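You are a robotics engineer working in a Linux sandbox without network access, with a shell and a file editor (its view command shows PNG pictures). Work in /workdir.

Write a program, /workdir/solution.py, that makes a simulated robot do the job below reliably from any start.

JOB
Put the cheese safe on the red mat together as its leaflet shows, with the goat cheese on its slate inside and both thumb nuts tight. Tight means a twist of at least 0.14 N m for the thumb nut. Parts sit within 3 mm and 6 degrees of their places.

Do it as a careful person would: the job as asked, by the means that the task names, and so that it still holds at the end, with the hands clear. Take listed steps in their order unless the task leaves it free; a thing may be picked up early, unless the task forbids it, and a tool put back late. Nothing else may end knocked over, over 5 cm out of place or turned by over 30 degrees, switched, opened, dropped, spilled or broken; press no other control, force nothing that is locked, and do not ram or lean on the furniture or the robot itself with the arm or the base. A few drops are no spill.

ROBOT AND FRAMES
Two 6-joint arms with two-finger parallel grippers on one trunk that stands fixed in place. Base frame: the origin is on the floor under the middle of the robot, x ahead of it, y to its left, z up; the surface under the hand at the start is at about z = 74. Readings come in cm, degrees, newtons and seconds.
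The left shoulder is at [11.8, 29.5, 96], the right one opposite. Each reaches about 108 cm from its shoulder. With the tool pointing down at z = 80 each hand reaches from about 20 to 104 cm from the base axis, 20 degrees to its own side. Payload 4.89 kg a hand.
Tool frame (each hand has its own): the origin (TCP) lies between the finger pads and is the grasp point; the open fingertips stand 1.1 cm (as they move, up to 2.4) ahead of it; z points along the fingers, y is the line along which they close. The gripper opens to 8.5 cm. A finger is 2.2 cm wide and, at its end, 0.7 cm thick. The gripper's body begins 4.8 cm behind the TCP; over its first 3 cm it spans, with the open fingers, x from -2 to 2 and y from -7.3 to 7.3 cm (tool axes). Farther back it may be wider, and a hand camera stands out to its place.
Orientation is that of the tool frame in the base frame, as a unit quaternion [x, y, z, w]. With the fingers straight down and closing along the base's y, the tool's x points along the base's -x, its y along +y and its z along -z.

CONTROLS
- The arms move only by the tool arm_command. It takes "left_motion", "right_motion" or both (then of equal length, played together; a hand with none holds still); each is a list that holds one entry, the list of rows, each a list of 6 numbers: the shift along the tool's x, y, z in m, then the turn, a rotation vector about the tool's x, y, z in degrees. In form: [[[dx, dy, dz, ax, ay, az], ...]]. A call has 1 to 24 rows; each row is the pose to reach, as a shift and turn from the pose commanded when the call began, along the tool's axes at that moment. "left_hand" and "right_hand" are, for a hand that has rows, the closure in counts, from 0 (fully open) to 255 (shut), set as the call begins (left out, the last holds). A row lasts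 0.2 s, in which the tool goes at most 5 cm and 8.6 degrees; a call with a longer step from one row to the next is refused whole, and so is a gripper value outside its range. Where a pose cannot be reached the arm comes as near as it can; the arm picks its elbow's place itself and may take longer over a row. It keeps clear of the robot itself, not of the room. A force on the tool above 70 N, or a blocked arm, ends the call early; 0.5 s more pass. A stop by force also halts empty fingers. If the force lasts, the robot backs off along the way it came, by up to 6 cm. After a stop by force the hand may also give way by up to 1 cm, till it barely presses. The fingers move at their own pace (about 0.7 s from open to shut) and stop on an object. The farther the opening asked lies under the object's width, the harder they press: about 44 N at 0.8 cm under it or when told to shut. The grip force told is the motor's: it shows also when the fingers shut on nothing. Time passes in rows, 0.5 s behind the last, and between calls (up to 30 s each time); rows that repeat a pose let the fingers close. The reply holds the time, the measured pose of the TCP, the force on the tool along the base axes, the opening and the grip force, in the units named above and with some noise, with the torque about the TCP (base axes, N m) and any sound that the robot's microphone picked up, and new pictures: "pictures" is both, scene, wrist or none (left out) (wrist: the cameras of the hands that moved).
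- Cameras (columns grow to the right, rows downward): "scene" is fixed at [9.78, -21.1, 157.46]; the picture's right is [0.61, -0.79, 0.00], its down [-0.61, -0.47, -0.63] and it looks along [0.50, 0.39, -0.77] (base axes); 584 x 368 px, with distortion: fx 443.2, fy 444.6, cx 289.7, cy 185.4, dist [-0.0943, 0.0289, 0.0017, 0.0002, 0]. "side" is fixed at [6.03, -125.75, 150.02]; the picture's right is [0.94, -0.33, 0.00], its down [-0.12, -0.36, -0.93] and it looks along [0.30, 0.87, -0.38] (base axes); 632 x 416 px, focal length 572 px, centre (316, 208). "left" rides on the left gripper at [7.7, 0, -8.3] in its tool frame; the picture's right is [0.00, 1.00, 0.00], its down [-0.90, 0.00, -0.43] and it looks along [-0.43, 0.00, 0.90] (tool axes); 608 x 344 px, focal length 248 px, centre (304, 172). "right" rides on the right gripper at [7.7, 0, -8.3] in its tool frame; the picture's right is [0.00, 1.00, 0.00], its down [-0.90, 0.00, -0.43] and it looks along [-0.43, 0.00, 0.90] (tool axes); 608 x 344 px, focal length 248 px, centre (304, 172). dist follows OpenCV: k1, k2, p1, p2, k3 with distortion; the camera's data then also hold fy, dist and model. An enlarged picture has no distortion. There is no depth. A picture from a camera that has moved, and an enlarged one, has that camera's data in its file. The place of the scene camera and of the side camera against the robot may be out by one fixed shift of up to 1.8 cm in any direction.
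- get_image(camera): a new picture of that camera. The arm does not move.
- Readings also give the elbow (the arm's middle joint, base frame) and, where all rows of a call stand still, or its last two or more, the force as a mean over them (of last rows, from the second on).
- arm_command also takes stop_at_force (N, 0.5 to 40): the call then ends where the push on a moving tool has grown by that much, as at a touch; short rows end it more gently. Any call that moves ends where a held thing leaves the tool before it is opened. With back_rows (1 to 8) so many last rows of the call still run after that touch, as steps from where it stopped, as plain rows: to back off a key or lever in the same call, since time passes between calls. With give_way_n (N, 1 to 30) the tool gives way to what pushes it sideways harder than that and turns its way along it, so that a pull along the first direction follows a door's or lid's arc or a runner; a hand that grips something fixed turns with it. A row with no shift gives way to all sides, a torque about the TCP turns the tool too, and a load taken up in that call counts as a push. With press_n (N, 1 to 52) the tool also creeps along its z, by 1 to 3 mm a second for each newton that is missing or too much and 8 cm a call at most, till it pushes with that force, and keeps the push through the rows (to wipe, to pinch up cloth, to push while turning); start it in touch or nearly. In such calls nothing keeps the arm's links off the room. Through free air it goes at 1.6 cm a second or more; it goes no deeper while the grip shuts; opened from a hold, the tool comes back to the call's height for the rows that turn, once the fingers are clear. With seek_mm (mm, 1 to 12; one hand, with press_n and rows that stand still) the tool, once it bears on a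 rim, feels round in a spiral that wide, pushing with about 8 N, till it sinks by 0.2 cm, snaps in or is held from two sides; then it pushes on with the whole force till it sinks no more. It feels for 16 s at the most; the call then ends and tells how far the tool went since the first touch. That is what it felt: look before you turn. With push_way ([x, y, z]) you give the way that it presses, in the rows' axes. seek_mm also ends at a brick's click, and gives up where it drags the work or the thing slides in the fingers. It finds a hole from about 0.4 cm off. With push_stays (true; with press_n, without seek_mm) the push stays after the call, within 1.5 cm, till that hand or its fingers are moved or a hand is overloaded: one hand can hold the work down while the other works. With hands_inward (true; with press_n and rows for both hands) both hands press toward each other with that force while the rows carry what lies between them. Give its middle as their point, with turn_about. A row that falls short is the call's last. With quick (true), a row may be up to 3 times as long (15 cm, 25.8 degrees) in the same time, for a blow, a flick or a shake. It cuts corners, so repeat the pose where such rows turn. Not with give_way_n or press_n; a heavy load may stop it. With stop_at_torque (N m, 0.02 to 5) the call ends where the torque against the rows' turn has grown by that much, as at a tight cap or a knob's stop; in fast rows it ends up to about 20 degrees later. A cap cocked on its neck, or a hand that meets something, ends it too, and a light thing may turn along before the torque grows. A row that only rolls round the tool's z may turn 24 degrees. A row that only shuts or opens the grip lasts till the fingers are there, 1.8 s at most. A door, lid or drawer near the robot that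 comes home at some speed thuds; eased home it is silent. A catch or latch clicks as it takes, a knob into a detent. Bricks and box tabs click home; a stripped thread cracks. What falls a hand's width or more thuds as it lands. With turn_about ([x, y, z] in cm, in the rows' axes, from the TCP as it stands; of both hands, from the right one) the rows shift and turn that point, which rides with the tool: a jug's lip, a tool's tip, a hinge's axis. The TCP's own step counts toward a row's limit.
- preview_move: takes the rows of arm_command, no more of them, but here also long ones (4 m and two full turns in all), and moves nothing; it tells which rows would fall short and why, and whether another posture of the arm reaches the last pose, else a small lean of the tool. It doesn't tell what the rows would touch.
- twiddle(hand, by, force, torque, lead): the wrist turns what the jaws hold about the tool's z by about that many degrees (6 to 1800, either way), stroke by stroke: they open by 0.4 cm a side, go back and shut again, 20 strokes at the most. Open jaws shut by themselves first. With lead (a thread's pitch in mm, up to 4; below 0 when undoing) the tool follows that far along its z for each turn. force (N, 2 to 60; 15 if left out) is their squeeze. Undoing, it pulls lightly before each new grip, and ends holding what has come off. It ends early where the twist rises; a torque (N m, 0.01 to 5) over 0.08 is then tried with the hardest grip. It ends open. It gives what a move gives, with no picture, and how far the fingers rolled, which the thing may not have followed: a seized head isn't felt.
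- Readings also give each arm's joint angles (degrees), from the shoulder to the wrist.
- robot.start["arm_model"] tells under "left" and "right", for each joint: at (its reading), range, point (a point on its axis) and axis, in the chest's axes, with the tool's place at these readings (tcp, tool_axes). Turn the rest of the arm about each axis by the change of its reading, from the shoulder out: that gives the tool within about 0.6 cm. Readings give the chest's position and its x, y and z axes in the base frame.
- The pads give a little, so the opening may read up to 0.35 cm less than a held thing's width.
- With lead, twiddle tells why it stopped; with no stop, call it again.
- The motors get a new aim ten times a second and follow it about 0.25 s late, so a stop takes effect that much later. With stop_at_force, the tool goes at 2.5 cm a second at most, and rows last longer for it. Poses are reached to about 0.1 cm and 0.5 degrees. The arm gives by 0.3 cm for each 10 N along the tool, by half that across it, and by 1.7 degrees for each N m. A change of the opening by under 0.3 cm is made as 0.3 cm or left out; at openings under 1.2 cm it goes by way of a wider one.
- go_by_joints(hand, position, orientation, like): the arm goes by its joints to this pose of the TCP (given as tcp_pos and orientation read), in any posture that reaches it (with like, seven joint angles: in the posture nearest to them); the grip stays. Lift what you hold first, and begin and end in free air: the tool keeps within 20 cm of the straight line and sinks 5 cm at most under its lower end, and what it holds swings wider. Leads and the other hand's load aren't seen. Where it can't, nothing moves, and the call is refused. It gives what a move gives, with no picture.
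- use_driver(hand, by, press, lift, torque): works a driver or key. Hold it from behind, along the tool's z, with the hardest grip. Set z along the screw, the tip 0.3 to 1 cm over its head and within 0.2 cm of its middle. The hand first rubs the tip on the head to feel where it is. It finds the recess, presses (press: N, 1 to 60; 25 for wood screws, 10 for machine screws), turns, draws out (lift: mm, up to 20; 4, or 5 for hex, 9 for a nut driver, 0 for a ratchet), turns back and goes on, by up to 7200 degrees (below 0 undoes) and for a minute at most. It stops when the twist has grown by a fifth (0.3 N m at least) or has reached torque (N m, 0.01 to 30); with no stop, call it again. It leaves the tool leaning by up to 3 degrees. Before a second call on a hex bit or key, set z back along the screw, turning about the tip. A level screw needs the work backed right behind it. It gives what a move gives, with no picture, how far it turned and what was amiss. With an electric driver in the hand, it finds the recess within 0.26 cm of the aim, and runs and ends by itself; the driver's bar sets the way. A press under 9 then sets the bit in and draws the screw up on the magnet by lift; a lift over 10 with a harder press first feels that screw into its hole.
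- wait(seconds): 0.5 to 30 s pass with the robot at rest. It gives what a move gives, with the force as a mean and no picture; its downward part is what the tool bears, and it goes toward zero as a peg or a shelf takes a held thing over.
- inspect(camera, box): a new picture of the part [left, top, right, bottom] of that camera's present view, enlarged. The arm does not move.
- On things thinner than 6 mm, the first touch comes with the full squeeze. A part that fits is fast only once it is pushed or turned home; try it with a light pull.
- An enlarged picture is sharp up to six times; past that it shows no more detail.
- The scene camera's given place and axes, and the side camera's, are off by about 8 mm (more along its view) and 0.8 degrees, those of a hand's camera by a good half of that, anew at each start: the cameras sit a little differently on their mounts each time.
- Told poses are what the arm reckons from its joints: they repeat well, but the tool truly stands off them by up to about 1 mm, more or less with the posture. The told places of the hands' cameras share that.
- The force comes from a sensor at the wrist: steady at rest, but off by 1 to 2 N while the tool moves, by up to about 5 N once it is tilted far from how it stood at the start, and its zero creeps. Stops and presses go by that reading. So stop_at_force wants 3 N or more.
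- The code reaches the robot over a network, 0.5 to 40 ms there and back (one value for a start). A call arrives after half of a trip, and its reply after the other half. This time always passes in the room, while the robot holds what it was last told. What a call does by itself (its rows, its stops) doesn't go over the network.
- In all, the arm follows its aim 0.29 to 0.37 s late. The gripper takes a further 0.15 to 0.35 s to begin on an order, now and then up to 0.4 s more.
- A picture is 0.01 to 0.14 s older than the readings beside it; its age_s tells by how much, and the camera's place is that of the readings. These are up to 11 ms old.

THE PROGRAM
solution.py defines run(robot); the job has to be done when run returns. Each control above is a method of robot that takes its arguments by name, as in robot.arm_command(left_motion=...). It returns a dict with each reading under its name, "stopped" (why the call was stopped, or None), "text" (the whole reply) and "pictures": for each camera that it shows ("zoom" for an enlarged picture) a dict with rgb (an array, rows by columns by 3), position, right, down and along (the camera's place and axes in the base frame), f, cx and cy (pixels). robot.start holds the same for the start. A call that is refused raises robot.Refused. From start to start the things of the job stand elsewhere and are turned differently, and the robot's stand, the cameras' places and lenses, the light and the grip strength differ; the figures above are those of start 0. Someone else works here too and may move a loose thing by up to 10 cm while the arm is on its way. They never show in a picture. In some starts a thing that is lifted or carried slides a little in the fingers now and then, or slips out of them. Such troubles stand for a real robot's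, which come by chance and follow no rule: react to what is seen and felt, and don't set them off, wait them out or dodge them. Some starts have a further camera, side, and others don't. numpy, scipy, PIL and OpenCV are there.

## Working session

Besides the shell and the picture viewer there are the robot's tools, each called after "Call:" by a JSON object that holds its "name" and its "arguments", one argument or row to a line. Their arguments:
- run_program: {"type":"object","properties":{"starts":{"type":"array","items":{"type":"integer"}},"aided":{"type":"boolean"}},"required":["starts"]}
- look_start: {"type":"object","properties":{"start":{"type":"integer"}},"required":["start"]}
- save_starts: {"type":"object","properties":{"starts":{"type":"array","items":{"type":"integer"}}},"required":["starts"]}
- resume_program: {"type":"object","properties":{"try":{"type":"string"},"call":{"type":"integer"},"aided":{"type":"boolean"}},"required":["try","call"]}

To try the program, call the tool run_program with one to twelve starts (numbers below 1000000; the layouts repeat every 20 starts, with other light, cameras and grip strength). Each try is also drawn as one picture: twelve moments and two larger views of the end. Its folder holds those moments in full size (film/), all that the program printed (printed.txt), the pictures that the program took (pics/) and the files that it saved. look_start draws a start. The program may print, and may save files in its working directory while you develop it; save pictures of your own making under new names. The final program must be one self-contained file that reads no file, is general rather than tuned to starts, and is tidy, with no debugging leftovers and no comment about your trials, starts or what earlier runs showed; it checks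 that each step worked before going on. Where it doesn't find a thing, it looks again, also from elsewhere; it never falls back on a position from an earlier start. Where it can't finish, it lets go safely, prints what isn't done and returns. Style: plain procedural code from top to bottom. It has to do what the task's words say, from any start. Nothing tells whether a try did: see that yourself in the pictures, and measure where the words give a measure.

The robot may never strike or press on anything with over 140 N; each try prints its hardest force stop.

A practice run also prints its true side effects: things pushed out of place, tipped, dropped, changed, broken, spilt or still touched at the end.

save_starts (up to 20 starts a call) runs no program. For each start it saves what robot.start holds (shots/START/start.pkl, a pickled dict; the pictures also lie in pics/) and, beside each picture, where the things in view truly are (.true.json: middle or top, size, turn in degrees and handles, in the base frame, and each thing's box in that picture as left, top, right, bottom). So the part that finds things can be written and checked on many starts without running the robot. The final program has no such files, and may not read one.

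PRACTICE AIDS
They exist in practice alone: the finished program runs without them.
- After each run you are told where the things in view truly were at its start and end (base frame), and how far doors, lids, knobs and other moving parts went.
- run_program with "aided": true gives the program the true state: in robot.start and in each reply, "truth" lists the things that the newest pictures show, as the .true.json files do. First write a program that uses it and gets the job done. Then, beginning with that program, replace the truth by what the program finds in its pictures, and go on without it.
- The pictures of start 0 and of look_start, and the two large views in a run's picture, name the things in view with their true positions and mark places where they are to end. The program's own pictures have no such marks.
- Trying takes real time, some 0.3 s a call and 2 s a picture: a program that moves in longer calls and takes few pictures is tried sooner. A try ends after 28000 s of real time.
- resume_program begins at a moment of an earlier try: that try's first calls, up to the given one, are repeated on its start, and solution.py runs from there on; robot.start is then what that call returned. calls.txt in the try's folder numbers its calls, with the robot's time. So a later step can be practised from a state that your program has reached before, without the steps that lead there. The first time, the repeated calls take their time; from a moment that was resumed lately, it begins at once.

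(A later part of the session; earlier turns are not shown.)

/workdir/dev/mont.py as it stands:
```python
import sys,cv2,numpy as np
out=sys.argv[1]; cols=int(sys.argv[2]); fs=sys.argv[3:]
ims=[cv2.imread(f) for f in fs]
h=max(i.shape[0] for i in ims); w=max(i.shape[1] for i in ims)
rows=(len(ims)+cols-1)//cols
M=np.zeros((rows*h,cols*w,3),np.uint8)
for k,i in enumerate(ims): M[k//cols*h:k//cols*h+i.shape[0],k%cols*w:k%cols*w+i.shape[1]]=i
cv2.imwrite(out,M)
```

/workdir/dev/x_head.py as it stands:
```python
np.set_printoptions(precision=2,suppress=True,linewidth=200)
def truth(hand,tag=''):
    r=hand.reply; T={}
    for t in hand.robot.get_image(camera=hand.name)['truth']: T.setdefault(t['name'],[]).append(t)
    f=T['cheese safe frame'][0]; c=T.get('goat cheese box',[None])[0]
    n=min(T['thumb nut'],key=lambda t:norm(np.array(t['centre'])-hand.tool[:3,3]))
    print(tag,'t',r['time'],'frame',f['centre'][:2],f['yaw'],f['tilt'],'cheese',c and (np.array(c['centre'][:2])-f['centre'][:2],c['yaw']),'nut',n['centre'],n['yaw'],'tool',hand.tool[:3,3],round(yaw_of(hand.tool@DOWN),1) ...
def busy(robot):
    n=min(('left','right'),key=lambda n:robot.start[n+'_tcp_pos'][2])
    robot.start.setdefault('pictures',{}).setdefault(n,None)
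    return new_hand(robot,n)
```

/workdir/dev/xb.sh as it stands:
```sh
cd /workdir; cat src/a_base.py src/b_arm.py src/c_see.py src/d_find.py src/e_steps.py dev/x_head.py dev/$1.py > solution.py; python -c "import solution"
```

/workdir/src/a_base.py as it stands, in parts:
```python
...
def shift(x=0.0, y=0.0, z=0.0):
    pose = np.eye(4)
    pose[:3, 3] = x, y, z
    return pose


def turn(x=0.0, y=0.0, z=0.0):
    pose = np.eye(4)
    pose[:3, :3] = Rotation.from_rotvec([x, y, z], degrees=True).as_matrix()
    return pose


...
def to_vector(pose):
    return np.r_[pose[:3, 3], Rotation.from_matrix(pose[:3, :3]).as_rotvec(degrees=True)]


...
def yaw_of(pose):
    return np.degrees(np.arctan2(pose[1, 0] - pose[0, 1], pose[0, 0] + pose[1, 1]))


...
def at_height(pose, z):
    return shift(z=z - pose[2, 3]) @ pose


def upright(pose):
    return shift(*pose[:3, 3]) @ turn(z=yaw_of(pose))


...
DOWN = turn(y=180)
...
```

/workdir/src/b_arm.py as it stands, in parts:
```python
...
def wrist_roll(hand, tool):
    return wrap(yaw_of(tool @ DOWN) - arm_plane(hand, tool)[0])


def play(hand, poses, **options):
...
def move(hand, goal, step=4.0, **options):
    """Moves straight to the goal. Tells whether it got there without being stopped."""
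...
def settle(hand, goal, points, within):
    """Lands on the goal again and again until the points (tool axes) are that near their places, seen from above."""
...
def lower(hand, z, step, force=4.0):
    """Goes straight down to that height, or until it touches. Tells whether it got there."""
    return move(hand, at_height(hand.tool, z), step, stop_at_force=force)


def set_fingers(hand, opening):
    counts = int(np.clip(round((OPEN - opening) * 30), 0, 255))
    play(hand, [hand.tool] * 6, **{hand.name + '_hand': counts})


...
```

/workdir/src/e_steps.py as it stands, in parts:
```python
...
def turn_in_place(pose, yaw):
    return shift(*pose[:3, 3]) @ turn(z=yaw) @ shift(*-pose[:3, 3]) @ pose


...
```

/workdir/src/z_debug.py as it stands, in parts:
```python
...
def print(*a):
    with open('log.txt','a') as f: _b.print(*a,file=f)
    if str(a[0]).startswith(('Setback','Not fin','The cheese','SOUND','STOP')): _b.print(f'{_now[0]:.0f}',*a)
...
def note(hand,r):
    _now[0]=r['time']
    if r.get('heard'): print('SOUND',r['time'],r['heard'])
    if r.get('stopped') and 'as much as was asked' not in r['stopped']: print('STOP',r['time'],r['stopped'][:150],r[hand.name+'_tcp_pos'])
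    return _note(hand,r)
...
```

```bash
cd /workdir; for s in 26 27 28 29 30 31 32 33 34 35 37; do echo == $s; grep -A3 -E 'thumb nut.* n=1[0-9][0-9]' runs/018_start$s/log.txt | grep -E 'in hand|lowered' | tr '\n' ' ' | cut -c1-260; echo; done
cat > dev/x2.py <<'E'
def run(robot):
    hand=busy(robot); truth(hand,'start'); print(to_vector(hand.tool@DOWN))
    g=hand.tool
    for dz in (0.3,0.4,0.5,0.55,0.6,0.65,0.7,0.75,0.8,0.85,0.9):
        play(hand,[shift(z=-dz)@g]*4); truth(hand,f'dz {dz}'); print('    ',hand.reply[hand.name+'_ft_torque'],hand.reply.get('heard'),to_vector(hand.tool@DOWN))
E
sh dev/xb.sh x2
```

```text
== 26
in hand [ 0.01 -0.   -0.02 -0.01 -0.8  -0.  ] 0.93 lowered False [ 0.08 -0.02  0.7   0.38 -0.14 -0.36] in hand [-0.05 -0.01  0.1  -0.06  0.71  0.  ] 0.92 lowered False [ 0.01  0.02  0.7   0.23 -0.24 -0.48] 

== 27
in hand [ 0.11 -0.01 -0.04 -0.03 -1.23 -0.  ] 0.96 lowered False [-0.02 -0.01  0.61 -0.1   0.14  0.18] in hand [ 0.12 -0.01 -0.07  0.05 -2.12  0.  ] 0.93 lowered False [0.02 0.06 0.57 0.1  0.08 0.05] 

== 28
in hand [ 0.03 -0.   -0.08 -0.02 -2.09 -0.  ] 0.9 lowered False [ 0.1  -0.05  0.64  0.44 -0.04  0.16] in hand [-0.02 -0.01 -0.01  0.01 -1.29  0.  ] 0.95 lowered False [-0.    0.03  0.66 -0.13  0.3   0.23] 

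== 29
in hand [ 0.02  0.01  0.12 -0.07 -0.83 -0.  ] 0.92 lowered False [-0.03 -0.03  0.66 -0.06  0.21 -0.29] in hand [ 0.22 -0.   -0.11 -0.08 -1.12 -0.  ] 0.9 lowered False [-0.01  0.03  0.51  0.04  0.04  0.01] 

== 30
in hand [-0.03  0.01  0.02 -0.05 -0.79 -0.  ] 0.94 lowered False [ 0.07 -0.02  0.67  0.15  0.11 -0.04] 

== 31
in hand [-0.   -0.02  0.07  0.02  0.53 -0.  ] 0.95 lowered False [-0.01 -0.03  0.65  0.06 -0.04  0.05] in hand [-0.06  0.03  0.08 -0.01 -0.68 -0.  ] 0.95 lowered False [-0.04 -0.02  0.68 -0.05 -0.12  0.21] 

== 32
in hand [-0.02 -0.01  0.01  0.03 -1.27  0.  ] 0.94 lowered False [ 0.02  0.    0.65 -0.23  0.01  0.2 ] in hand [-0.03  0.01 -0.01 -0.03  0.43  0.  ] 0.91 lowered False [-0.07  0.03  0.67  0.06 -0.05 -0.18] 

== 33
in hand [ 0.17  0.01 -0.03 -0.08 -1.86 -0.  ] 0.91 lowered False [ 0.02 -0.11  0.71 -0.23 -0.26  0.18] in hand [ 0.07 -0.01  0.04  0.04 -1.57  0.  ] 0.96 lowered False [ 0.03  0.02  0.65 -0.22 -0.1   0.29] 

== 34
in hand [ 0.01 -0.03 -0.    0.01 -1.71  0.  ] 0.94 lowered False [ 0.01  0.04  0.66  0.36  0.24 -0.03] in hand [ 0.07 -0.02  0.04  0.09 -1.31  0.  ] 0.91 lowered False [-0.05  0.01  0.61 -0.25 -0.17 -0.31] 

== 35
in hand [ 0.03  0.01 -0.01 -0.04 -0.02 -0.  ] 0.93 lowered False [ 0.01 -0.03  0.63 -0.06  0.1  -0.2 ] in hand [-0.04  0.01  0.06  0.   -0.2   0.  ] 0.92 lowered False [-0.02  0.05  0.63  0.11 -0.44  0.23] 

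== 37
in hand [-0.05  0.01 -0.06  0.02  0.92 -0.  ] 0.94 lowered False [ 0.1  -0.08  0.61 -0.05  0.13  0.12] in hand [ 0.04 -0.    0.04  0.03 -0.63  0.  ] 0.92 lowered False [-0.07  0.05  0.64 -0.27  0.07 -0.1 ] 
```

Call:
{"name": "resume_program", "arguments": {
  "try": "018_start28",
  "call": 333,
  "aided": true
}}

```text
start 28: the program ran to its end; ended at 633 s after 23 calls; force stops 0; side effects: cs nut0 is still touched; picture: runs/023_start28/film.png
truly, at the start (base frame, cm): cheese safe frame middle [63.4, -4.4, 79.7], turned -84.0 degrees; cheese slate middle [73.9, -29.6, 74.6], turned -85.0 degrees; goat cheese box middle [78.1, -7.7, 75.4], turned 12.0 degrees; gauze panel middle [48.4, 11.1, 78.7], turned -83.0 degrees; gauze panel middle [52.6, 11.7, 78.7], turned -83.0 degrees; gauze panel middle [56.8, 12.2, 78.7], turned -83.0 degrees; gauze panel middle [60.9, 12.8, 78.7], turned -83.0 degrees; cheese safe roof middle [55.2, -26.8, 75.6], turned 165.0 degrees; thumb nut middle [76.2, -20.8, 74.8], turned 52.0 degrees; thumb nut middle [73.9, 0.9, 74.8], turned 98.0 degrees; panel holder middle [54.7, 11.9, 74.8], turned -83.0 degrees; small valve middle [56.0, 30.0, 77.7], turned -125.0 degrees; control knob middle [56.0, 23.7, 74.9], turned -30.0 degrees; small valve middle [62.0, 30.0, 77.7], turned -40.0 degrees; control knob middle [62.5, 23.7, 74.9], turned -130.0 degrees; short valve holder middle [59.0, 30.0, 74.8], turned -90.0 degrees
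truly, at the end (base frame, cm): cheese safe frame middle [63.6, -4.5, 79.7], turned -84.0 degrees; cheese slate middle [63.6, -4.5, 75.4], turned -84.0 degrees; goat cheese box middle [63.6, -4.6, 77.5], turned -31.0 degrees; gauze panel middle [63.0, 0.8, 79.4], turned 6.0 degrees; gauze panel middle [64.1, -9.7, 79.4], turned -174.0 degrees; gauze panel middle [58.3, -5.0, 79.4], turned -84.0 degrees; gauze panel middle [68.8, -3.9, 79.4], turned -84.0 degrees; cheese safe roof middle [63.6, -4.5, 85.4], turned -174.0 degrees; thumb nut middle [69.6, -9.3, 86.1], turned 46.0 degrees; thumb nut middle [73.9, 0.9, 74.8], turned 98.0 degrees; leaflet middle [93.6, -5.7, 87.3], turned -90.0 degrees; panel holder middle [54.7, 11.9, 74.8], turned -82.0 degrees; grinder spring middle [59.0, -38.5, 75.0], turned -90.0 degrees; grinder body middle [69.0, -43.5, 78.3], turned -90.0 degrees; control knob middle [62.5, 23.7, 74.9], turned -130.0 degrees; small valve middle [56.0, 30.0, 77.7], turned -125.0 degrees
 op 2.21 31.5 [-0.2, 0.0, -0.9]
     [-0.01, 0.0, 0.01] None [69.63 -9.21 88.62  0.34  2.06  6.88]
dz 0.4 t 620.0 frame [63.4, -4.3] -84.0 0 cheese (array([0.1, 0. ]), -31.0) nut [69.5, -9.2, 86.6] 46.0 tool [69.63 -9.21 88.62] 6.9 tz 0.01 op 2.21 32.3 [-0.2, 0.0, -1.2]
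     [0.0, 0.01, 0.01] None [69.63 -9.21 88.62  0.34  2.06  6.88]
dz 0.5 t 621.4 frame [63.4, -4.3] -84.0 0 cheese (array([0.1, 0. ]), -31.0) nut [69.5, -9.2, 86.4] 46.0 tool [69.65 -9.21 88.39] 6.9 tz 0.01 op 2.21 31.5 [0.2, 0.1, -1.0]
     [-0.02, 0.07, 0.01] None [69.65 -9.21 88.39  0.34  2.06  6.88]
dz 0.55 t 622.9 frame [63.4, -4.3] -84.0 0 cheese (array([0.1, 0. ]), -31.0) nut [69.5, -9.2, 86.4] 46.0 tool [69.65 -9.21 88.39] 6.9 tz 0.01 op 2.21 32.4 [0.0, 0.0, -1.1]
     [0.0, 0.04, 0.01] None [69.65 -9.21 88.39  0.34  2.06  6.88]
dz 0.6 t 624.3 frame [63.5, -4.4] -84.0 0 cheese (array([ 0. , -0.1]), -31.0) nut [69.4, -9.2, 86.3] 46.0 tool [69.55 -9.17 88.29] 6.9 tz 0.01 op 2.21 31.6 [0.3, 0.1, -1.4]
     [0.01, 0.05, 0.01] None [69.55 -9.17 88.29  0.46  2.18  6.88]
dz 0.65 t 625.7 frame [63.5, -4.4] -84.0 0 cheese (array([ 0. , -0.1]), -31.0) nut [69.5, -9.2, 86.2] 46.0 tool [69.58 -9.17 88.27] 6.9 tz 0.01 op 2.21 32.3 [-2.0, 1.3, -1.1]
     [0.06, 0.06, 0.01] None [69.58 -9.17 88.27  0.46  2.18  6.88]
dz 0.7 t 627.1 frame [63.5, -4.4] -84.0 0 cheese (array([ 0. , -0.1]), -31.0) nut [69.5, -9.2, 86.2] 46.0 tool [69.6  -9.16 88.25] 6.9 tz -0.01 op 2.21 32.1 [-2.1, 0.8, -1.3]
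     [0.08, 0.14, -0.01] None [69.6  -9.16 88.25  0.23  1.95  6.88]
dz 0.75 t 628.6 frame [63.6, -4.4] -84.0 0 cheese (array([ 0. , -0.2]), -31.0) nut [69.6, -9.2, 86.2] 46.0 tool [69.69 -9.22 88.22] 6.9 tz 0.0 op 2.21 31.5 [-1.6, 1.4, -1.5]
     [0.11, 0.13, 0.0] None [69.69 -9.22 88.22  0.34  1.83  6.88]
dz 0.8 t 630.0 frame [63.6, -4.5] -84.0 0 cheese (array([ 0. , -0.1]), -31.0) nut [69.6, -9.3, 86.1] 46.0 tool [69.69 -9.25 88.1 ] 6.9 tz 0.0 op 2.21 31.8 [0.3, -0.3, -1.3]
     [0.03, 0.08, 0.0] None [69.69 -9.25 88.1   0.    2.06  6.88]
dz 0.85 t 631.4 frame [63.6, -4.5] -84.0 0 cheese (array([ 0. , -0.1]), -31.0) nut [69.6, -9.3, 86.1] 46.0 tool [69.68 -9.26 88.1 ] 7.0 tz 0.02 op 2.21 31.8 [2.8, -0.8, -1.6]
     [-0.18, 0.0, 0.02] None [69.68 -9.26 88.1   0.23  2.06  6.99]
dz 0.9 t 632.8 frame [63.6, -4.5] -84.0 0 cheese (array([ 0. , -0.1]), -31.0) nut [69.6, -9.3, 86.1] 46.0 tool [69.68 -9.25 88.1 ] 7.0 tz 0.03 op 2.21 32.7 [1.1, -3.2, 0.8]
     [-0.2, 0.02, 0.03] None [69.68 -9.25 88.1   0.23  2.06  6.99]
```

```bash
cd /workdir; python - <<'E'
p='/workdir/dev/x_head.py'; s=open(p).read()
s=s[:s.index("    print(tag")]+'''    print(tag,'| frame',f['centre'][:2],f['yaw'],f['tilt'],'ch',c and np.array(c['centre'][:2])-f['centre'][:2],'nut',n['centre'],n['yaw'],n['tilt'],'tool',hand.tool[:3,3],round(yaw_of(hand.tool@DOWN)),'tz',r[hand.name+'_ft_torque'][2],hand.opening)
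    return f,n
'''+s[s.index("def busy"):]
open(p,'w').write(s)
E
cat > dev/x3.py <<'E'
def run(robot):
    hand=busy(robot); truth(hand,'start')
    g=shift(-0.05,0,0)@upright(hand.tool@DOWN)@DOWN
    for dx,dy,dz in ((0,0,.45),(.1,0,.45),(0,.1,.35),(-.15,0,.35),(0,-.2,.35),(.25,0,.35)):
        goal=shift(dx,dy,-dz)@g
        move(hand,shift(z=.6)@goal,1); settle(hand,goal,[(0,0,1.7)],.04); truth(hand,f'{dx,dy,dz} held')
        set_fingers(hand,3.8); f,n=truth(hand,'   let go')
        if abs(n['centre'][2]-86.1)>.15: break
        move(hand,shift(z=-.82)@g,.3); set_fingers(hand,1.2); truth(hand,'   regrip')
        move(hand,shift(z=.3)@g,.1,stop_at_force=3); f,n=truth(hand,'   lifted')
        if n['centre'][2]<86.9: break
E
sh dev/xb.sh x3
```

```text
(no output)
```

Call:
{"name": "resume_program", "arguments": {
  "try": "018_start28",
  "call": 333,
  "aided": true
}}

```text
start 28: the program ran to its end; ended at 627 s after 11 calls; force stops 0; side effects: cs nut0 is still touched; picture: runs/024_start28/film.png
truly, at the start (base frame, cm): cheese safe frame middle [63.4, -4.4, 79.7], turned -84.0 degrees; cheese slate middle [73.9, -29.6, 74.6], turned -85.0 degrees; goat cheese box middle [78.1, -7.7, 75.4], turned 12.0 degrees; gauze panel middle [48.4, 11.1, 78.7], turned -83.0 degrees; gauze panel middle [52.6, 11.7, 78.7], turned -83.0 degrees; gauze panel middle [56.8, 12.2, 78.7], turned -83.0 degrees; gauze panel middle [60.9, 12.8, 78.7], turned -83.0 degrees; cheese safe roof middle [55.2, -26.8, 75.6], turned 165.0 degrees; thumb nut middle [76.2, -20.8, 74.8], turned 52.0 degrees; thumb nut middle [73.9, 0.9, 74.8], turned 98.0 degrees; panel holder middle [54.7, 11.9, 74.8], turned -83.0 degrees; small valve middle [56.0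, 30.0, 77.7], turned -125.0 degrees; control knob middle [56.0, 23.7, 74.9], turned -30.0 degrees; small valve middle [62.0, 30.0, 77.7], turned -40.0 degrees; control knob middle [62.5, 23.7, 74.9], turned -130.0 degrees; short valve holder middle [59.0, 30.0, 74.8], turned -90.0 degrees
truly, at the end (base frame, cm): cheese safe frame middle [63.5, -4.5, 79.7], turned -85.0 degrees; cheese slate middle [63.5, -4.5, 75.5], turned -85.0 degrees; goat cheese box middle [63.6, -4.5, 77.5], turned -32.0 degrees; gauze panel middle [63.0, 0.8, 79.5], turned 5.0 degrees; gauze panel middle [64.0, -9.7, 79.5], turned -175.0 degrees; gauze panel middle [58.3, -5.0, 79.5], turned -85.0 degrees; gauze panel middle [68.8, -4.0, 79.5], turned -85.0 degrees; cheese safe roof middle [63.6, -4.5, 85.4], turned -175.0 degrees; thumb nut middle [69.4, -9.3, 86.1], turned 39.0 degrees; thumb nut middle [73.9, 0.9, 74.8], turned 98.0 degrees; leaflet middle [93.6, -5.7, 87.3], turned -90.0 degrees; panel holder middle [54.7, 11.9, 74.8], turned -82.0 degrees; grinder spring middle [59.0, -38.5, 75.0], turned -90.0 degrees; grinder body middle [69.0, -43.5, 78.3], turned -90.0 degrees; control knob middle [62.5, 23.7, 74.9], turned -130.0 degrees; small valve middle [56.0, 30.0, 77.7], turned -125.0 degrees
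start | frame [63.4, -4.3] -84.0 0 ch [0.1 0. ] nut [69.5, -9.2, 86.9] 46.0 3 tool [69.63 -9.2  88.93] 7 tz 0.02 2.21
(0, 0, 0.45) held | frame [63.4, -4.3] -84.0 0 ch [0.1 0. ] nut [69.5, -9.2, 86.5] 46.0 1 tool [69.59 -9.23 88.5 ] 7 tz 0.01 2.21
   let go | frame [63.4, -4.3] -84.0 0 ch [ 0.1 -0.1] nut [69.4, -9.1, 86.1] 39.0 0 tool [69.5  -9.16 88.49] 7 tz 0.01 3.76
   regrip | frame [63.5, -4.4] -84.0 0 ch [ 0.1 -0.1] nut [69.4, -9.3, 86.1] 39.0 0 tool [69.68 -9.26 88.11] 7 tz 0.02 2.15
   lifted | frame [63.5, -4.5] -85.0 0 ch [0.1 0. ] nut [69.4, -9.3, 86.1] 39.0 0 tool [69.63 -9.28 88.14] 7 tz 0.0 2.15
```

```bash
cd /workdir; cat > dev/x3.py <<'E'
def run(robot):
    hand=busy(robot)
    g=shift(-0.13,0.08,0)@upright(hand.tool@DOWN)@DOWN
    goal=shift(0.18,0.18,-0.25)@g
    move(hand,shift(z=.6)@goal,1); settle(hand,goal,[(0,0,1.7)],.04); truth(hand,'held')
    set_fingers(hand,3.8); f,n=truth(hand,'   let go')
    if abs(n['centre'][2]-86.1)>.15: return
    goal=shift(*n['centre'][:2],87.85)@turn(z=7)@DOWN
    move(hand,shift(0.06,-0.05,0)@goal,.3); truth(hand,'round')
    for _ in range(4):
        r=note(hand,robot.twiddle(hand=hand.name,by=1800,force=15,torque=0.06,lead=1.0)); truth(hand,f"tw {r['fingers rolled']} {r['stopped']}")
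        if r['stopped']: break
E
sh dev/xb.sh x3
```

```text
(no output)
```

Call:
{"name": "resume_program", "arguments": {
  "try": "018_start28",
  "call": 333,
  "aided": true
}}

```text
start 28: the program ran to its end; ended at 622 s after 5 calls; force stops 0; side effects: none; picture: runs/025_start28/film.png
truly, at the start (base frame, cm): cheese safe frame middle [63.4, -4.4, 79.7], turned -84.0 degrees; cheese slate middle [73.9, -29.6, 74.6], turned -85.0 degrees; goat cheese box middle [78.1, -7.7, 75.4], turned 12.0 degrees; gauze panel middle [48.4, 11.1, 78.7], turned -83.0 degrees; gauze panel middle [52.6, 11.7, 78.7], turned -83.0 degrees; gauze panel middle [56.8, 12.2, 78.7], turned -83.0 degrees; gauze panel middle [60.9, 12.8, 78.7], turned -83.0 degrees; cheese safe roof middle [55.2, -26.8, 75.6], turned 165.0 degrees; thumb nut middle [76.2, -20.8, 74.8], turned 52.0 degrees; thumb nut middle [73.9, 0.9, 74.8], turned 98.0 degrees; panel holder middle [54.7, 11.9, 74.8], turned -83.0 degrees; small valve middle [56.0, 30.0, 77.7], turned -125.0 degrees; control knob middle [56.0, 23.7, 74.9], turned -30.0 degrees; small valve middle [62.0, 30.0, 77.7], turned -40.0 degrees; control knob middle [62.5, 23.7, 74.9], turned -130.0 degrees; short valve holder middle [59.0, 30.0, 74.8], turned -90.0 degrees
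truly, at the end (base frame, cm): cheese safe frame middle [63.4, -4.3, 79.7], turned -84.0 degrees; cheese slate middle [63.5, -4.4, 75.4], turned -84.0 degrees; goat cheese box middle [63.5, -4.3, 77.5], turned -31.0 degrees; gauze panel middle [62.8, 0.9, 79.4], turned 7.0 degrees; gauze panel middle [64.0, -9.5, 79.4], turned -174.0 degrees; gauze panel middle [58.2, -4.9, 79.4], turned -84.0 degrees; gauze panel middle [68.7, -3.7, 79.4], turned -84.0 degrees; cheese safe roof middle [63.5, -4.4, 85.4], turned -173.0 degrees; thumb nut middle [70.0, -8.7, 85.8], turned 45.0 degrees; thumb nut middle [73.9, 0.9, 74.8], turned 98.0 degrees; leaflet middle [93.6, -5.7, 87.3], turned -90.0 degrees; panel holder middle [54.7, 11.9, 74.8], turned -82.0 degrees; grinder spring middle [59.0, -38.5, 75.0], turned -90.0 degrees; grinder body middle [69.0, -43.5, 78.3], turned -90.0 degrees; control knob middle [62.5, 23.7, 74.9], turned -130.0 degrees; control knob middle [56.0, 23.7, 74.9], turned -30.0 degrees
held | frame [63.4, -4.3] -84.0 0 ch [0.1 0. ] nut [69.6, -9.0, 86.7] 46.0 1 tool [69.67 -8.96 88.67] 7 tz 0.01 2.21
   let go | frame [63.4, -4.3] -84.0 0 ch [0.1 0. ] nut [70.0, -8.7, 85.8] 45.0 36 tool [69.67 -8.97 88.67] 7 tz 0.0 3.76
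```

```bash
cd /workdir; cat > dev/x4.py <<'E'
def T(hand):
    D={}
    for t in hand.robot.get_image(camera=hand.name)['truth']: D.setdefault(t['name'],[]).append(t)
    f=D['cheese safe frame'][0]; c=D['goat cheese box'][0]
    n=min(D['thumb nut'],key=lambda t:norm(np.array(t['centre'])-hand.tool[:3,3]))
    return np.array(f['centre'][:2]),np.array(c['centre'][:2])-f['centre'][:2],np.array(n['centre']),n['tilt']
def run(robot):
    hand=busy(robot); stud=np.array([69.42,-9.13]); rng=np.random.default_rng(1)
    f,c,n,t=T(hand)
    for k,mode in enumerate(['plain','short','tilt','plain','short','tilt','plain','short','tilt','plain','short','tilt']):
        base=shift(*hand.tool[:3,3])@turn(z=7)@DOWN
        if mode=='tilt': base=turn_in_place(base,0)@shift(z=2)@turn(y=2.5)@shift(z=-2)
        move(hand,base,1); f,c,n,t=T(hand)
        goal=shift(*(stud-n[:2]),87.0-n[2])@hand.tool
        move(hand,goal,1); settle(hand,goal,[(0,0,2)],.04); f,c,n,t=T(hand)
        if mode=='short': move(hand,shift(z=86.2-n[2])@hand.tool,.08)
        else: lower(hand,hand.tool[2,3]-1.6,.08)
        f1,c1,n1,t1=T(hand); set_fingers(hand,3.8); f2,c2,n2,t2=T(hand)
        s=f'{mode} off {n[:2]-stud} tilt {t}: engage frame {f1-f} cheese {c1-c} z {n1[2]} | open {f2-f1} {c2-c1} z {n2[2]} t{t2}'
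        if t2>2: print(s); return
        move(hand,shift(n2[0]+.07,n2[1]-.05,88.1)@turn(z=7)@DOWN,1)
        r=note(hand,robot.twiddle(hand=hand.name,by=-500,force=15,lead=-1.0)); f3,c3,n3,t3=T(hand)
        print(s,f"| undo {r['fingers rolled']} {f3-f2} {c3-c2} op {hand.opening} {(r['stopped'] or '')[:30]}")
        if hand.opening>2.4: return
        stud=n2[:2]+f3-f2
        set_fingers(hand,1.2); move(hand,at_height(hand.tool,89.3),.2,stop_at_force=4)
E
sh dev/xb.sh x4
```

```text
(no output)
```

Call:
{"name": "resume_program", "arguments": {
  "try": "018_start28",
  "call": 333,
  "aided": true
}}

```text
start 28: the program ran to its end; ended at 1037 s after 197 calls; force stops 0; side effects: none; picture: runs/026_start28/film.png
truly, at the start (base frame, cm): cheese safe frame middle [63.4, -4.4, 79.7], turned -84.0 degrees; cheese slate middle [73.9, -29.6, 74.6], turned -85.0 degrees; goat cheese box middle [78.1, -7.7, 75.4], turned 12.0 degrees; gauze panel middle [48.4, 11.1, 78.7], turned -83.0 degrees; gauze panel middle [52.6, 11.7, 78.7], turned -83.0 degrees; gauze panel middle [56.8, 12.2, 78.7], turned -83.0 degrees; gauze panel middle [60.9, 12.8, 78.7], turned -83.0 degrees; cheese safe roof middle [55.2, -26.8, 75.6], turned 165.0 degrees; thumb nut middle [76.2, -20.8, 74.8], turned 52.0 degrees; thumb nut middle [73.9, 0.9, 74.8], turned 98.0 degrees; panel holder middle [54.7, 11.9, 74.8], turned -83.0 degrees; small valve middle [56.0, 30.0, 77.7], turned -125.0 degrees; control knob middle [56.0, 23.7, 74.9], turned -30.0 degrees; small valve middle [62.0, 30.0, 77.7], turned -40.0 degrees; control knob middle [62.5, 23.7, 74.9], turned -130.0 degrees; short valve holder middle [59.0, 30.0, 74.8], turned -90.0 degrees
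truly, at the end (base frame, cm): cheese safe frame middle [66.1, -16.1, 79.7], turned 19.0 degrees; cheese slate middle [66.1, -16.1, 75.4], turned 19.0 degrees; goat cheese box middle [66.0, -16.1, 77.5], turned 71.0 degrees; gauze panel middle [61.1, -17.8, 79.4], turned 109.0 degrees; gauze panel middle [71.0, -14.4, 79.4], turned -71.0 degrees; gauze panel middle [67.7, -21.1, 79.4], turned 19.0 degrees; gauze panel middle [64.4, -11.1, 79.4], turned 19.0 degrees; cheese safe roof middle [66.1, -16.1, 85.4], turned -71.0 degrees; thumb nut middle [75.8, -29.4, 74.8], turned 39.0 degrees; thumb nut middle [73.9, 0.9, 74.8], turned 98.0 degrees; grinder body middle [69.0, -43.5, 78.3], turned -90.0 degrees; grinder spring middle [59.0, -38.5, 75.0], turned -90.0 degrees; grinding cone middle [57.0, -45.0, 74.9], turned -90.0 degrees; leaflet middle [93.6, -5.7, 87.3], turned -90.0 degrees; leaflet middle [93.4, -55.0, 87.3], turned -90.0 degrees; grinder spindle middle [62.0, -55.0, 80.7], turned -90.0 degrees
plain off [-0.02  0.03] tilt 1: engage frame [ 0.  -0.1] cheese [0. 0.] z 86.1 | open [0. 0.] [0. 0.] z 86.1 t0 | undo -341.0 [  2.7 -11.7] [-0.2  0. ] op 2.15 it has come off its thread and
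short off [0. 0.] tilt 0: engage frame [0. 0.] cheese [0. 0.] z 86.2 | open [0. 0.] [0. 0.] z 74.8 t0 | undo 0.0 [0. 0.] [0. 0.] op 0.0 the jaws are shut, and hold no
tilt off [0. 0.] tilt 0: engage frame [0. 0.] cheese [0. 0.] z 74.8 | open [0. 0.] [0. 0.] z 74.8 t0 | undo 0.0 [0. 0.] [0. 0.] op 0.0 the jaws are shut, and hold no
plain off [0. 0.] tilt 0: engage frame [0. 0.] cheese [0. 0.] z 74.8 | open [0. 0.] [0. 0.] z 74.8 t0 | undo 0.0 [0. 0.] [0. 0.] op 0.0 the jaws are shut, and hold no
short off [0. 0.] tilt 0: engage frame [0. 0.] cheese [0. 0.] z 74.8 | open [0. 0.] [0. 0.] z 74.8 t0 | undo 0.0 [0. 0.] [0. 0.] op 0.0 the jaws are shut, and hold no
tilt off [0. 0.] tilt 0: engage frame [0. 0.] cheese [0. 0.] z 74.8 | open [0. 0.] [0. 0.] z 74.8 t0 | undo 0.0 [0. 0.] [0. 0.] op 0.0 the jaws are shut, and hold no
plain off [0. 0.] tilt 0: engage frame [0. 0.] cheese [0. 0.] z 74.8 | open [0. 0.] [0. 0.] z 74.8 t0 | undo 0.0 [0. 0.] [0. 0.] op 0.0 the jaws are shut, and hold no
short off [0. 0.] tilt 0: engage frame [0. 0.] cheese [0. 0.] z 74.8 | open [0. 0.] [0. 0.] z 74.8 t0 | undo 0.0 [0. 0.] [0. 0.] op 0.0 the jaws are shut, and hold no
tilt off [0. 0.] tilt 0: engage frame [0. 0.] cheese [0. 0.] z 74.8 | open [0. 0.] [0. 0.] z 74.8 t0 | undo 0.0 [0. 0.] [0. 0.] op 0.0 the jaws are shut, and hold no
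plain off [0. 0.] tilt 0: engage frame [0. 0.] cheese [0. 0.] z 74.8 | open [0. 0.] [0. 0.] z 74.8 t0 | undo 0.0 [0. 0.] [0. 0.] op 0.0 the jaws are shut, and hold no
short off [0. 0.] tilt 0: engage frame [0. 0.] cheese [0. 0.] z 74.8 | open [0. 0.] [0. 0.] z 74.8 t0 | undo 0.0 [0. 0.] [0. 0.] op 0.0 the jaws are shut, and hold no
tilt off [0. 0.] tilt 0: engage frame [0. 0.] cheese [0. 0.] z 74.8 | open [0. 0.] [0. 0.] z 74.8 t0 | undo 0.0 [0. 0.] [0. 0.] op 0.0 the jaws are shut, and hold no
```

```bash
cd /workdir; cat > dev/x1.py <<'E'
def run(robot):
    hand=busy(robot); truth(hand,'start')
    for tq in (0.12,0.16,0.2,0.2,0.25):
        r=note(hand,robot.twiddle(hand=hand.name,by=200,force=15,torque=tq,lead=1.0)); truth(hand,f"tw{tq} {r['fingers rolled']} {r['strokes']} {(r['stopped'] or '')[:40]}")
    set_fingers(hand,3.8); move(hand,turn_in_place(hand.tool,40-wrist_roll(hand,hand.tool))); set_fingers(hand,0); truth(hand,'shut'); print(hand.reply[hand.name+'_gripper_force'])
    for k in range(3):
        r=play(hand,[hand.tool@turn(z=a) for a in range(1,25)],stop_at_torque=0.2); truth(hand,f"own {(r['stopped'] or '')[:40]}")
E
sh dev/xb.sh x1
```

```text
(no output)
```

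Call:
{"name": "resume_program", "arguments": {
  "try": "018_start30",
  "call": 351,
  "aided": true
}}

```text
start 30: the program ran to its end; ended at 925 s after 21 calls; force stops 0; side effects: cs nut0 is still touched; picture: runs/027_start30/film.png
truly, at the start (base frame, cm): cheese safe frame middle [66.8, -11.0, 79.7], turned 101.0 degrees; cheese slate middle [68.8, -29.1, 74.6], turned 164.0 degrees; goat cheese box middle [61.6, -40.9, 75.4], turned -96.0 degrees; gauze panel middle [42.1, 7.0, 78.7], turned -107.0 degrees; gauze panel middle [46.1, 5.9, 78.7], turned -107.0 degrees; gauze panel middle [50.2, 4.7, 78.7], turned -107.0 degrees; gauze panel middle [54.2, 3.5, 78.7], turned -107.0 degrees; cheese safe roof middle [48.5, -31.9, 75.6], turned -173.0 degrees; thumb nut middle [43.3, -13.1, 74.8], turned -58.0 degrees; thumb nut middle [62.0, 11.1, 74.8], turned -113.0 degrees; small valve middle [57.0, 25.0, 77.7], turned -40.0 degrees; small valve middle [51.0, 25.0, 77.7], turned -125.0 degrees; control knob middle [57.5, 18.7, 74.9], turned -130.0 degrees; control knob middle [51.0, 18.7, 74.9], turned -30.0 degrees; panel holder middle [48.2, 5.3, 74.8], turned -107.0 degrees; short valve holder middle [54.0, 25.0, 74.8], turned -90.0 degrees
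truly, at the end (base frame, cm): cheese safe frame middle [67.0, -11.0, 79.7], turned 100.0 degrees; cheese slate middle [67.1, -11.0, 75.4], turned -170.0 degrees; goat cheese box middle [67.4, -11.0, 77.5], turned -23.0 degrees; gauze panel middle [68.0, -16.2, 79.4], turned -170.0 degrees; gauze panel middle [66.1, -5.8, 79.4], turned -170.0 degrees; gauze panel middle [72.2, -10.1, 79.4], turned -80.0 degrees; gauze panel middle [61.8, -12.0, 79.4], turned -80.0 degrees; cheese safe roof middle [67.1, -11.1, 85.4], turned -169.0 degrees; thumb nut middle [73.3, -15.3, 85.5], turned -80.0 degrees; thumb nut middle [62.0, 11.1, 74.8], turned -113.0 degrees; leaflet middle [87.4, -7.3, 87.3], turned -90.0 degrees; panel holder middle [48.2, 5.3, 74.8], turned -107.0 degrees; grinder body middle [64.0, -48.5, 78.3], turned -90.0 degrees; valve amplifier middle [57.5, 40.0, 78.3], turned -90.0 degrees; grinder spring middle [54.0, -43.5, 75.0], turned -90.0 degrees; long valve holder middle [58.5, 56.5, 74.8], turned -90.0 degrees
start | frame [67.0, -11.0] 101.0 0 ch [ 0.4 -0.1] nut [73.3, -15.3, 85.5] -71.0 0 tool [ 73.4  -15.3   87.55] 9 tz 0.0 3.27
tw0.12 0.0 2 the twist at the wrist rose to the torqu | frame [67.0, -11.0] 101.0 0 ch [ 0.4 -0.1] nut [73.3, -15.3, 85.5] -74.0 0 tool [ 73.41 -15.3   87.56] 6 tz -0.01 3.31
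tw0.16 0.0 2 the twist at the wrist rose to the torqu | frame [67.0, -11.0] 101.0 0 ch [ 0.4 -0.1] nut [73.3, -15.3, 85.5] -76.0 0 tool [ 73.41 -15.3   87.57] 1 tz -0.01 3.31
tw0.2 200.0 3  | frame [67.0, -11.0] 101.0 0 ch [ 0.4 -0.1] nut [73.3, -15.3, 85.5] -77.0 0 tool [ 73.41 -15.32  87.56] -19 tz -0.01 3.31
tw0.2 20.0 2 the twist at the wrist rose to the torqu | frame [67.0, -11.0] 101.0 0 ch [ 0.4 -0.1] nut [73.3, -15.3, 85.5] -77.0 0 tool [ 73.4  -15.35  87.56] -48 tz -0.02 3.31
tw0.25 200.0 3  | frame [67.0, -11.0] 101.0 0 ch [ 0.4 -0.1] nut [73.3, -15.3, 85.5] -78.0 0 tool [ 73.39 -15.35  87.51] -67 tz -0.03 3.31
shut | frame [67.0, -11.0] 101.0 0 ch [0.4 0. ] nut [73.3, -15.3, 85.5] -78.0 0 tool [ 73.36 -15.3   87.55] 51 tz -0.01 2.2
20.0
own stopped in row 11 (right hand): the torq | frame [67.0, -11.0] 101.0 0 ch [0.4 0. ] nut [73.3, -15.3, 85.5] -79.0 0 tool [ 73.38 -15.28  87.53] 41 tz -0.05 2.17
own  | frame [67.0, -11.0] 101.0 0 ch [0.4 0. ] nut [73.3, -15.3, 85.5] -80.0 0 tool [ 73.41 -15.27  87.53] 17 tz 0.13 2.17
own  | frame [67.0, -11.0] 100.0 0 ch [0.4 0. ] nut [73.3, -15.3, 85.5] -80.0 0 tool [ 73.43 -15.3   87.53] -7 tz 0.15 2.2
```

```bash
cd /workdir; cat > dev/x5.py <<'E'
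TILT,OFF=0,(0.12,-0.08)
def run(robot):
    hand=busy(robot); stud=np.array([69.42,-9.13])
    base=shift(*hand.tool[:3,3])@turn(z=7)@DOWN@shift(z=2)@turn(y=TILT)@shift(z=-2)
    move(hand,base,1); f,n=truth(hand,'base')
    goal=shift(*(stud+OFF-n['centre'][:2]),87.0-n['centre'][2])@hand.tool
    move(hand,goal,1); settle(hand,goal,[(0,0,2)],.03); truth(hand,'over')
    lower(hand,hand.tool[2,3]-1.6,.08); truth(hand,'down'); print(hand.reply[hand.name+'_contact_force'],hand.reply[hand.name+'_ft_torque'])
    set_fingers(hand,3.8); truth(hand,'open')
E
sh dev/xb.sh x5
```

```text
(no output)
```

Call:
{"name": "resume_program", "arguments": {
  "try": "018_start28",
  "call": 333,
  "aided": true
}}

```text
start 28: the program ran to its end; ended at 635 s after 14 calls; force stops 0; side effects: none; picture: runs/028_start28/film.png
truly, at the start (base frame, cm): cheese safe frame middle [63.4, -4.4, 79.7], turned -84.0 degrees; cheese slate middle [73.9, -29.6, 74.6], turned -85.0 degrees; goat cheese box middle [78.1, -7.7, 75.4], turned 12.0 degrees; gauze panel middle [48.4, 11.1, 78.7], turned -83.0 degrees; gauze panel middle [52.6, 11.7, 78.7], turned -83.0 degrees; gauze panel middle [56.8, 12.2, 78.7], turned -83.0 degrees; gauze panel middle [60.9, 12.8, 78.7], turned -83.0 degrees; cheese safe roof middle [55.2, -26.8, 75.6], turned 165.0 degrees; thumb nut middle [76.2, -20.8, 74.8], turned 52.0 degrees; thumb nut middle [73.9, 0.9, 74.8], turned 98.0 degrees; panel holder middle [54.7, 11.9, 74.8], turned -83.0 degrees; small valve middle [56.0, 30.0, 77.7], turned -125.0 degrees; control knob middle [56.0, 23.7, 74.9], turned -30.0 degrees; small valve middle [62.0, 30.0, 77.7], turned -40.0 degrees; control knob middle [62.5, 23.7, 74.9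], turned -130.0 degrees; short valve holder middle [59.0, 30.0, 74.8], turned -90.0 degrees
truly, at the end (base frame, cm): cheese safe frame middle [63.7, -4.5, 79.7], turned -84.0 degrees; cheese slate middle [63.7, -4.6, 75.4], turned -84.0 degrees; goat cheese box middle [63.7, -4.6, 77.5], turned -32.0 degrees; gauze panel middle [63.2, 0.7, 79.4], turned 6.0 degrees; gauze panel middle [64.2, -9.8, 79.4], turned -174.0 degrees; gauze panel middle [58.5, -5.1, 79.4], turned -84.0 degrees; gauze panel middle [68.9, -4.0, 79.4], turned -84.0 degrees; cheese safe roof middle [63.6, -4.5, 85.4], turned -174.0 degrees; thumb nut middle [69.6, -9.3, 86.1], turned 45.0 degrees; thumb nut middle [73.9, 0.9, 74.8], turned 98.0 degrees; leaflet middle [93.6, -5.7, 87.3], turned -90.0 degrees; panel holder middle [54.7, 11.9, 74.8], turned -82.0 degrees; grinder spring middle [59.0, -38.5, 75.0], turned -90.0 degrees; grinder body middle [69.0, -43.5, 78.3], turned -90.0 degrees; control knob middle [62.5, 23.7, 74.9], turned -130.0 degrees; small valve middle [56.0, 30.0, 77.7], turned -125.0 degrees
base | frame [63.4, -4.3] -84.0 0 ch [0.1 0. ] nut [69.6, -9.2, 86.9] 46.0 1 tool [69.61 -9.21 88.92] 7 tz 0.01 2.21
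over | frame [63.4, -4.3] -84.0 0 ch [0.1 0. ] nut [69.5, -9.3, 87.0] 46.0 1 tool [69.54 -9.26 89.02] 7 tz 0.02 2.21
down | frame [63.6, -4.5] -84.0 0 ch [ 0.  -0.1] nut [69.5, -9.3, 86.1] 45.0 0 tool [69.62 -9.28 88.15] 7 tz 0.01 2.15
[2.4, -1.5, -1.9] [-0.07, -0.01, 0.01]
open | frame [63.7, -4.5] -84.0 0 ch [ 0.  -0.1] nut [69.6, -9.3, 86.1] 45.0 0 tool [69.5  -9.26 88.18] 7 tz 0.01 3.76
```

```bash
cd /workdir; sed -i 's/^TILT,OFF=.*/TILT,OFF=2.1,(0,0)/' dev/x5.py; sh dev/xb.sh x5
```

```text
(no output)
```

Call:
{"name": "resume_program", "arguments": {
  "try": "018_start28",
  "call": 333,
  "aided": true
}}

```text
start 28: the program ran to its end; ended at 626 s after 8 calls; force stops 0; side effects: none; picture: runs/029_start28/film.png
truly, at the start (base frame, cm): cheese safe frame middle [63.4, -4.4, 79.7], turned -84.0 degrees; cheese slate middle [73.9, -29.6, 74.6], turned -85.0 degrees; goat cheese box middle [78.1, -7.7, 75.4], turned 12.0 degrees; gauze panel middle [48.4, 11.1, 78.7], turned -83.0 degrees; gauze panel middle [52.6, 11.7, 78.7], turned -83.0 degrees; gauze panel middle [56.8, 12.2, 78.7], turned -83.0 degrees; gauze panel middle [60.9, 12.8, 78.7], turned -83.0 degrees; cheese safe roof middle [55.2, -26.8, 75.6], turned 165.0 degrees; thumb nut middle [76.2, -20.8, 74.8], turned 52.0 degrees; thumb nut middle [73.9, 0.9, 74.8], turned 98.0 degrees; panel holder middle [54.7, 11.9, 74.8], turned -83.0 degrees; small valve middle [56.0, 30.0, 77.7], turned -125.0 degrees; control knob middle [56.0, 23.7, 74.9], turned -30.0 degrees; small valve middle [62.0, 30.0, 77.7], turned -40.0 degrees; control knob middle [62.5, 23.7, 74.9], turned -130.0 degrees; short valve holder middle [59.0, 30.0, 74.8], turned -90.0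 degrees
truly, at the end (base frame, cm): cheese safe frame middle [63.5, -4.4, 79.7], turned -84.0 degrees; cheese slate middle [63.5, -4.4, 75.4], turned -84.0 degrees; goat cheese box middle [63.5, -4.4, 77.5], turned -31.0 degrees; gauze panel middle [62.8, 0.8, 79.4], turned 6.0 degrees; gauze panel middle [64.0, -9.6, 79.4], turned -174.0 degrees; gauze panel middle [58.3, -4.9, 79.4], turned -84.0 degrees; gauze panel middle [68.7, -3.8, 79.4], turned -84.0 degrees; cheese safe roof middle [63.5, -4.4, 85.4], turned -174.0 degrees; thumb nut middle [69.4, -9.2, 86.1], turned 46.0 degrees; thumb nut middle [73.9, 0.9, 74.8], turned 98.0 degrees; leaflet middle [93.6, -5.7, 87.3], turned -90.0 degrees; panel holder middle [54.7, 11.9, 74.8], turned -82.0 degrees; grinder spring middle [59.0, -38.5, 75.0], turned -90.0 degrees; grinder body middle [69.0, -43.5, 78.3], turned -90.0 degrees; control knob middle [62.5, 23.7, 74.9], turned -130.0 degrees; control knob middle [56.0, 23.7, 74.9], turned -30.0 degrees
base | frame [63.4, -4.3] -84.0 0 ch [0.1 0. ] nut [69.6, -9.2, 86.9] 46.0 3 tool [69.72 -9.21 88.92] 7 tz 0.01 2.21
over | frame [63.4, -4.3] -84.0 0 ch [0.1 0. ] nut [69.5, -9.1, 87.0] 46.0 3 tool [69.55 -9.13 89.03] 7 tz 0.0 2.21
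down | frame [63.5, -4.4] -84.0 0 ch [0. 0.] nut [69.4, -9.2, 86.1] 46.0 0 tool [69.5  -9.17 88.1 ] 7 tz 0.01 2.21
[0.2, -0.5, -0.9] [0.07, 0.01, 0.01]
open | frame [63.5, -4.4] -84.0 0 ch [0. 0.] nut [69.4, -9.2, 86.1] 46.0 0 tool [69.5  -9.17 88.1 ] 7 tz 0.0 3.76
```

```bash
cd /workdir/runs/018_start28; ls pics | grep png | sort -n | sed -n '66,84p' | tr '\n' ' '; python ../../dev/mont.py /tmp/m.jpg 1 fit049_thumb.jpg fit050_roof.jpg ../018_start35/fit0{48,49,50}*.jpg; ls ../018_start35/fit0{48,49,50}*.jpg
```

```text
292_zoom.png 302_right.png 303_zoom.png 318_zoom.png 322_zoom.png 327_zoom.png 329_zoom.png 339_right.png 340_zoom.png 354_zoom.png 358_zoom.png 363_zoom.png 365_zoom.png 374_right.png 375_zoom.png 388_zoom.png 392_zoom.png 397_zoom.png 399_zoom.png ../018_start35/fit048_thumb.jpg
../018_start35/fit049_thumb.jpg
../018_start35/fit050_roof.jpg
```

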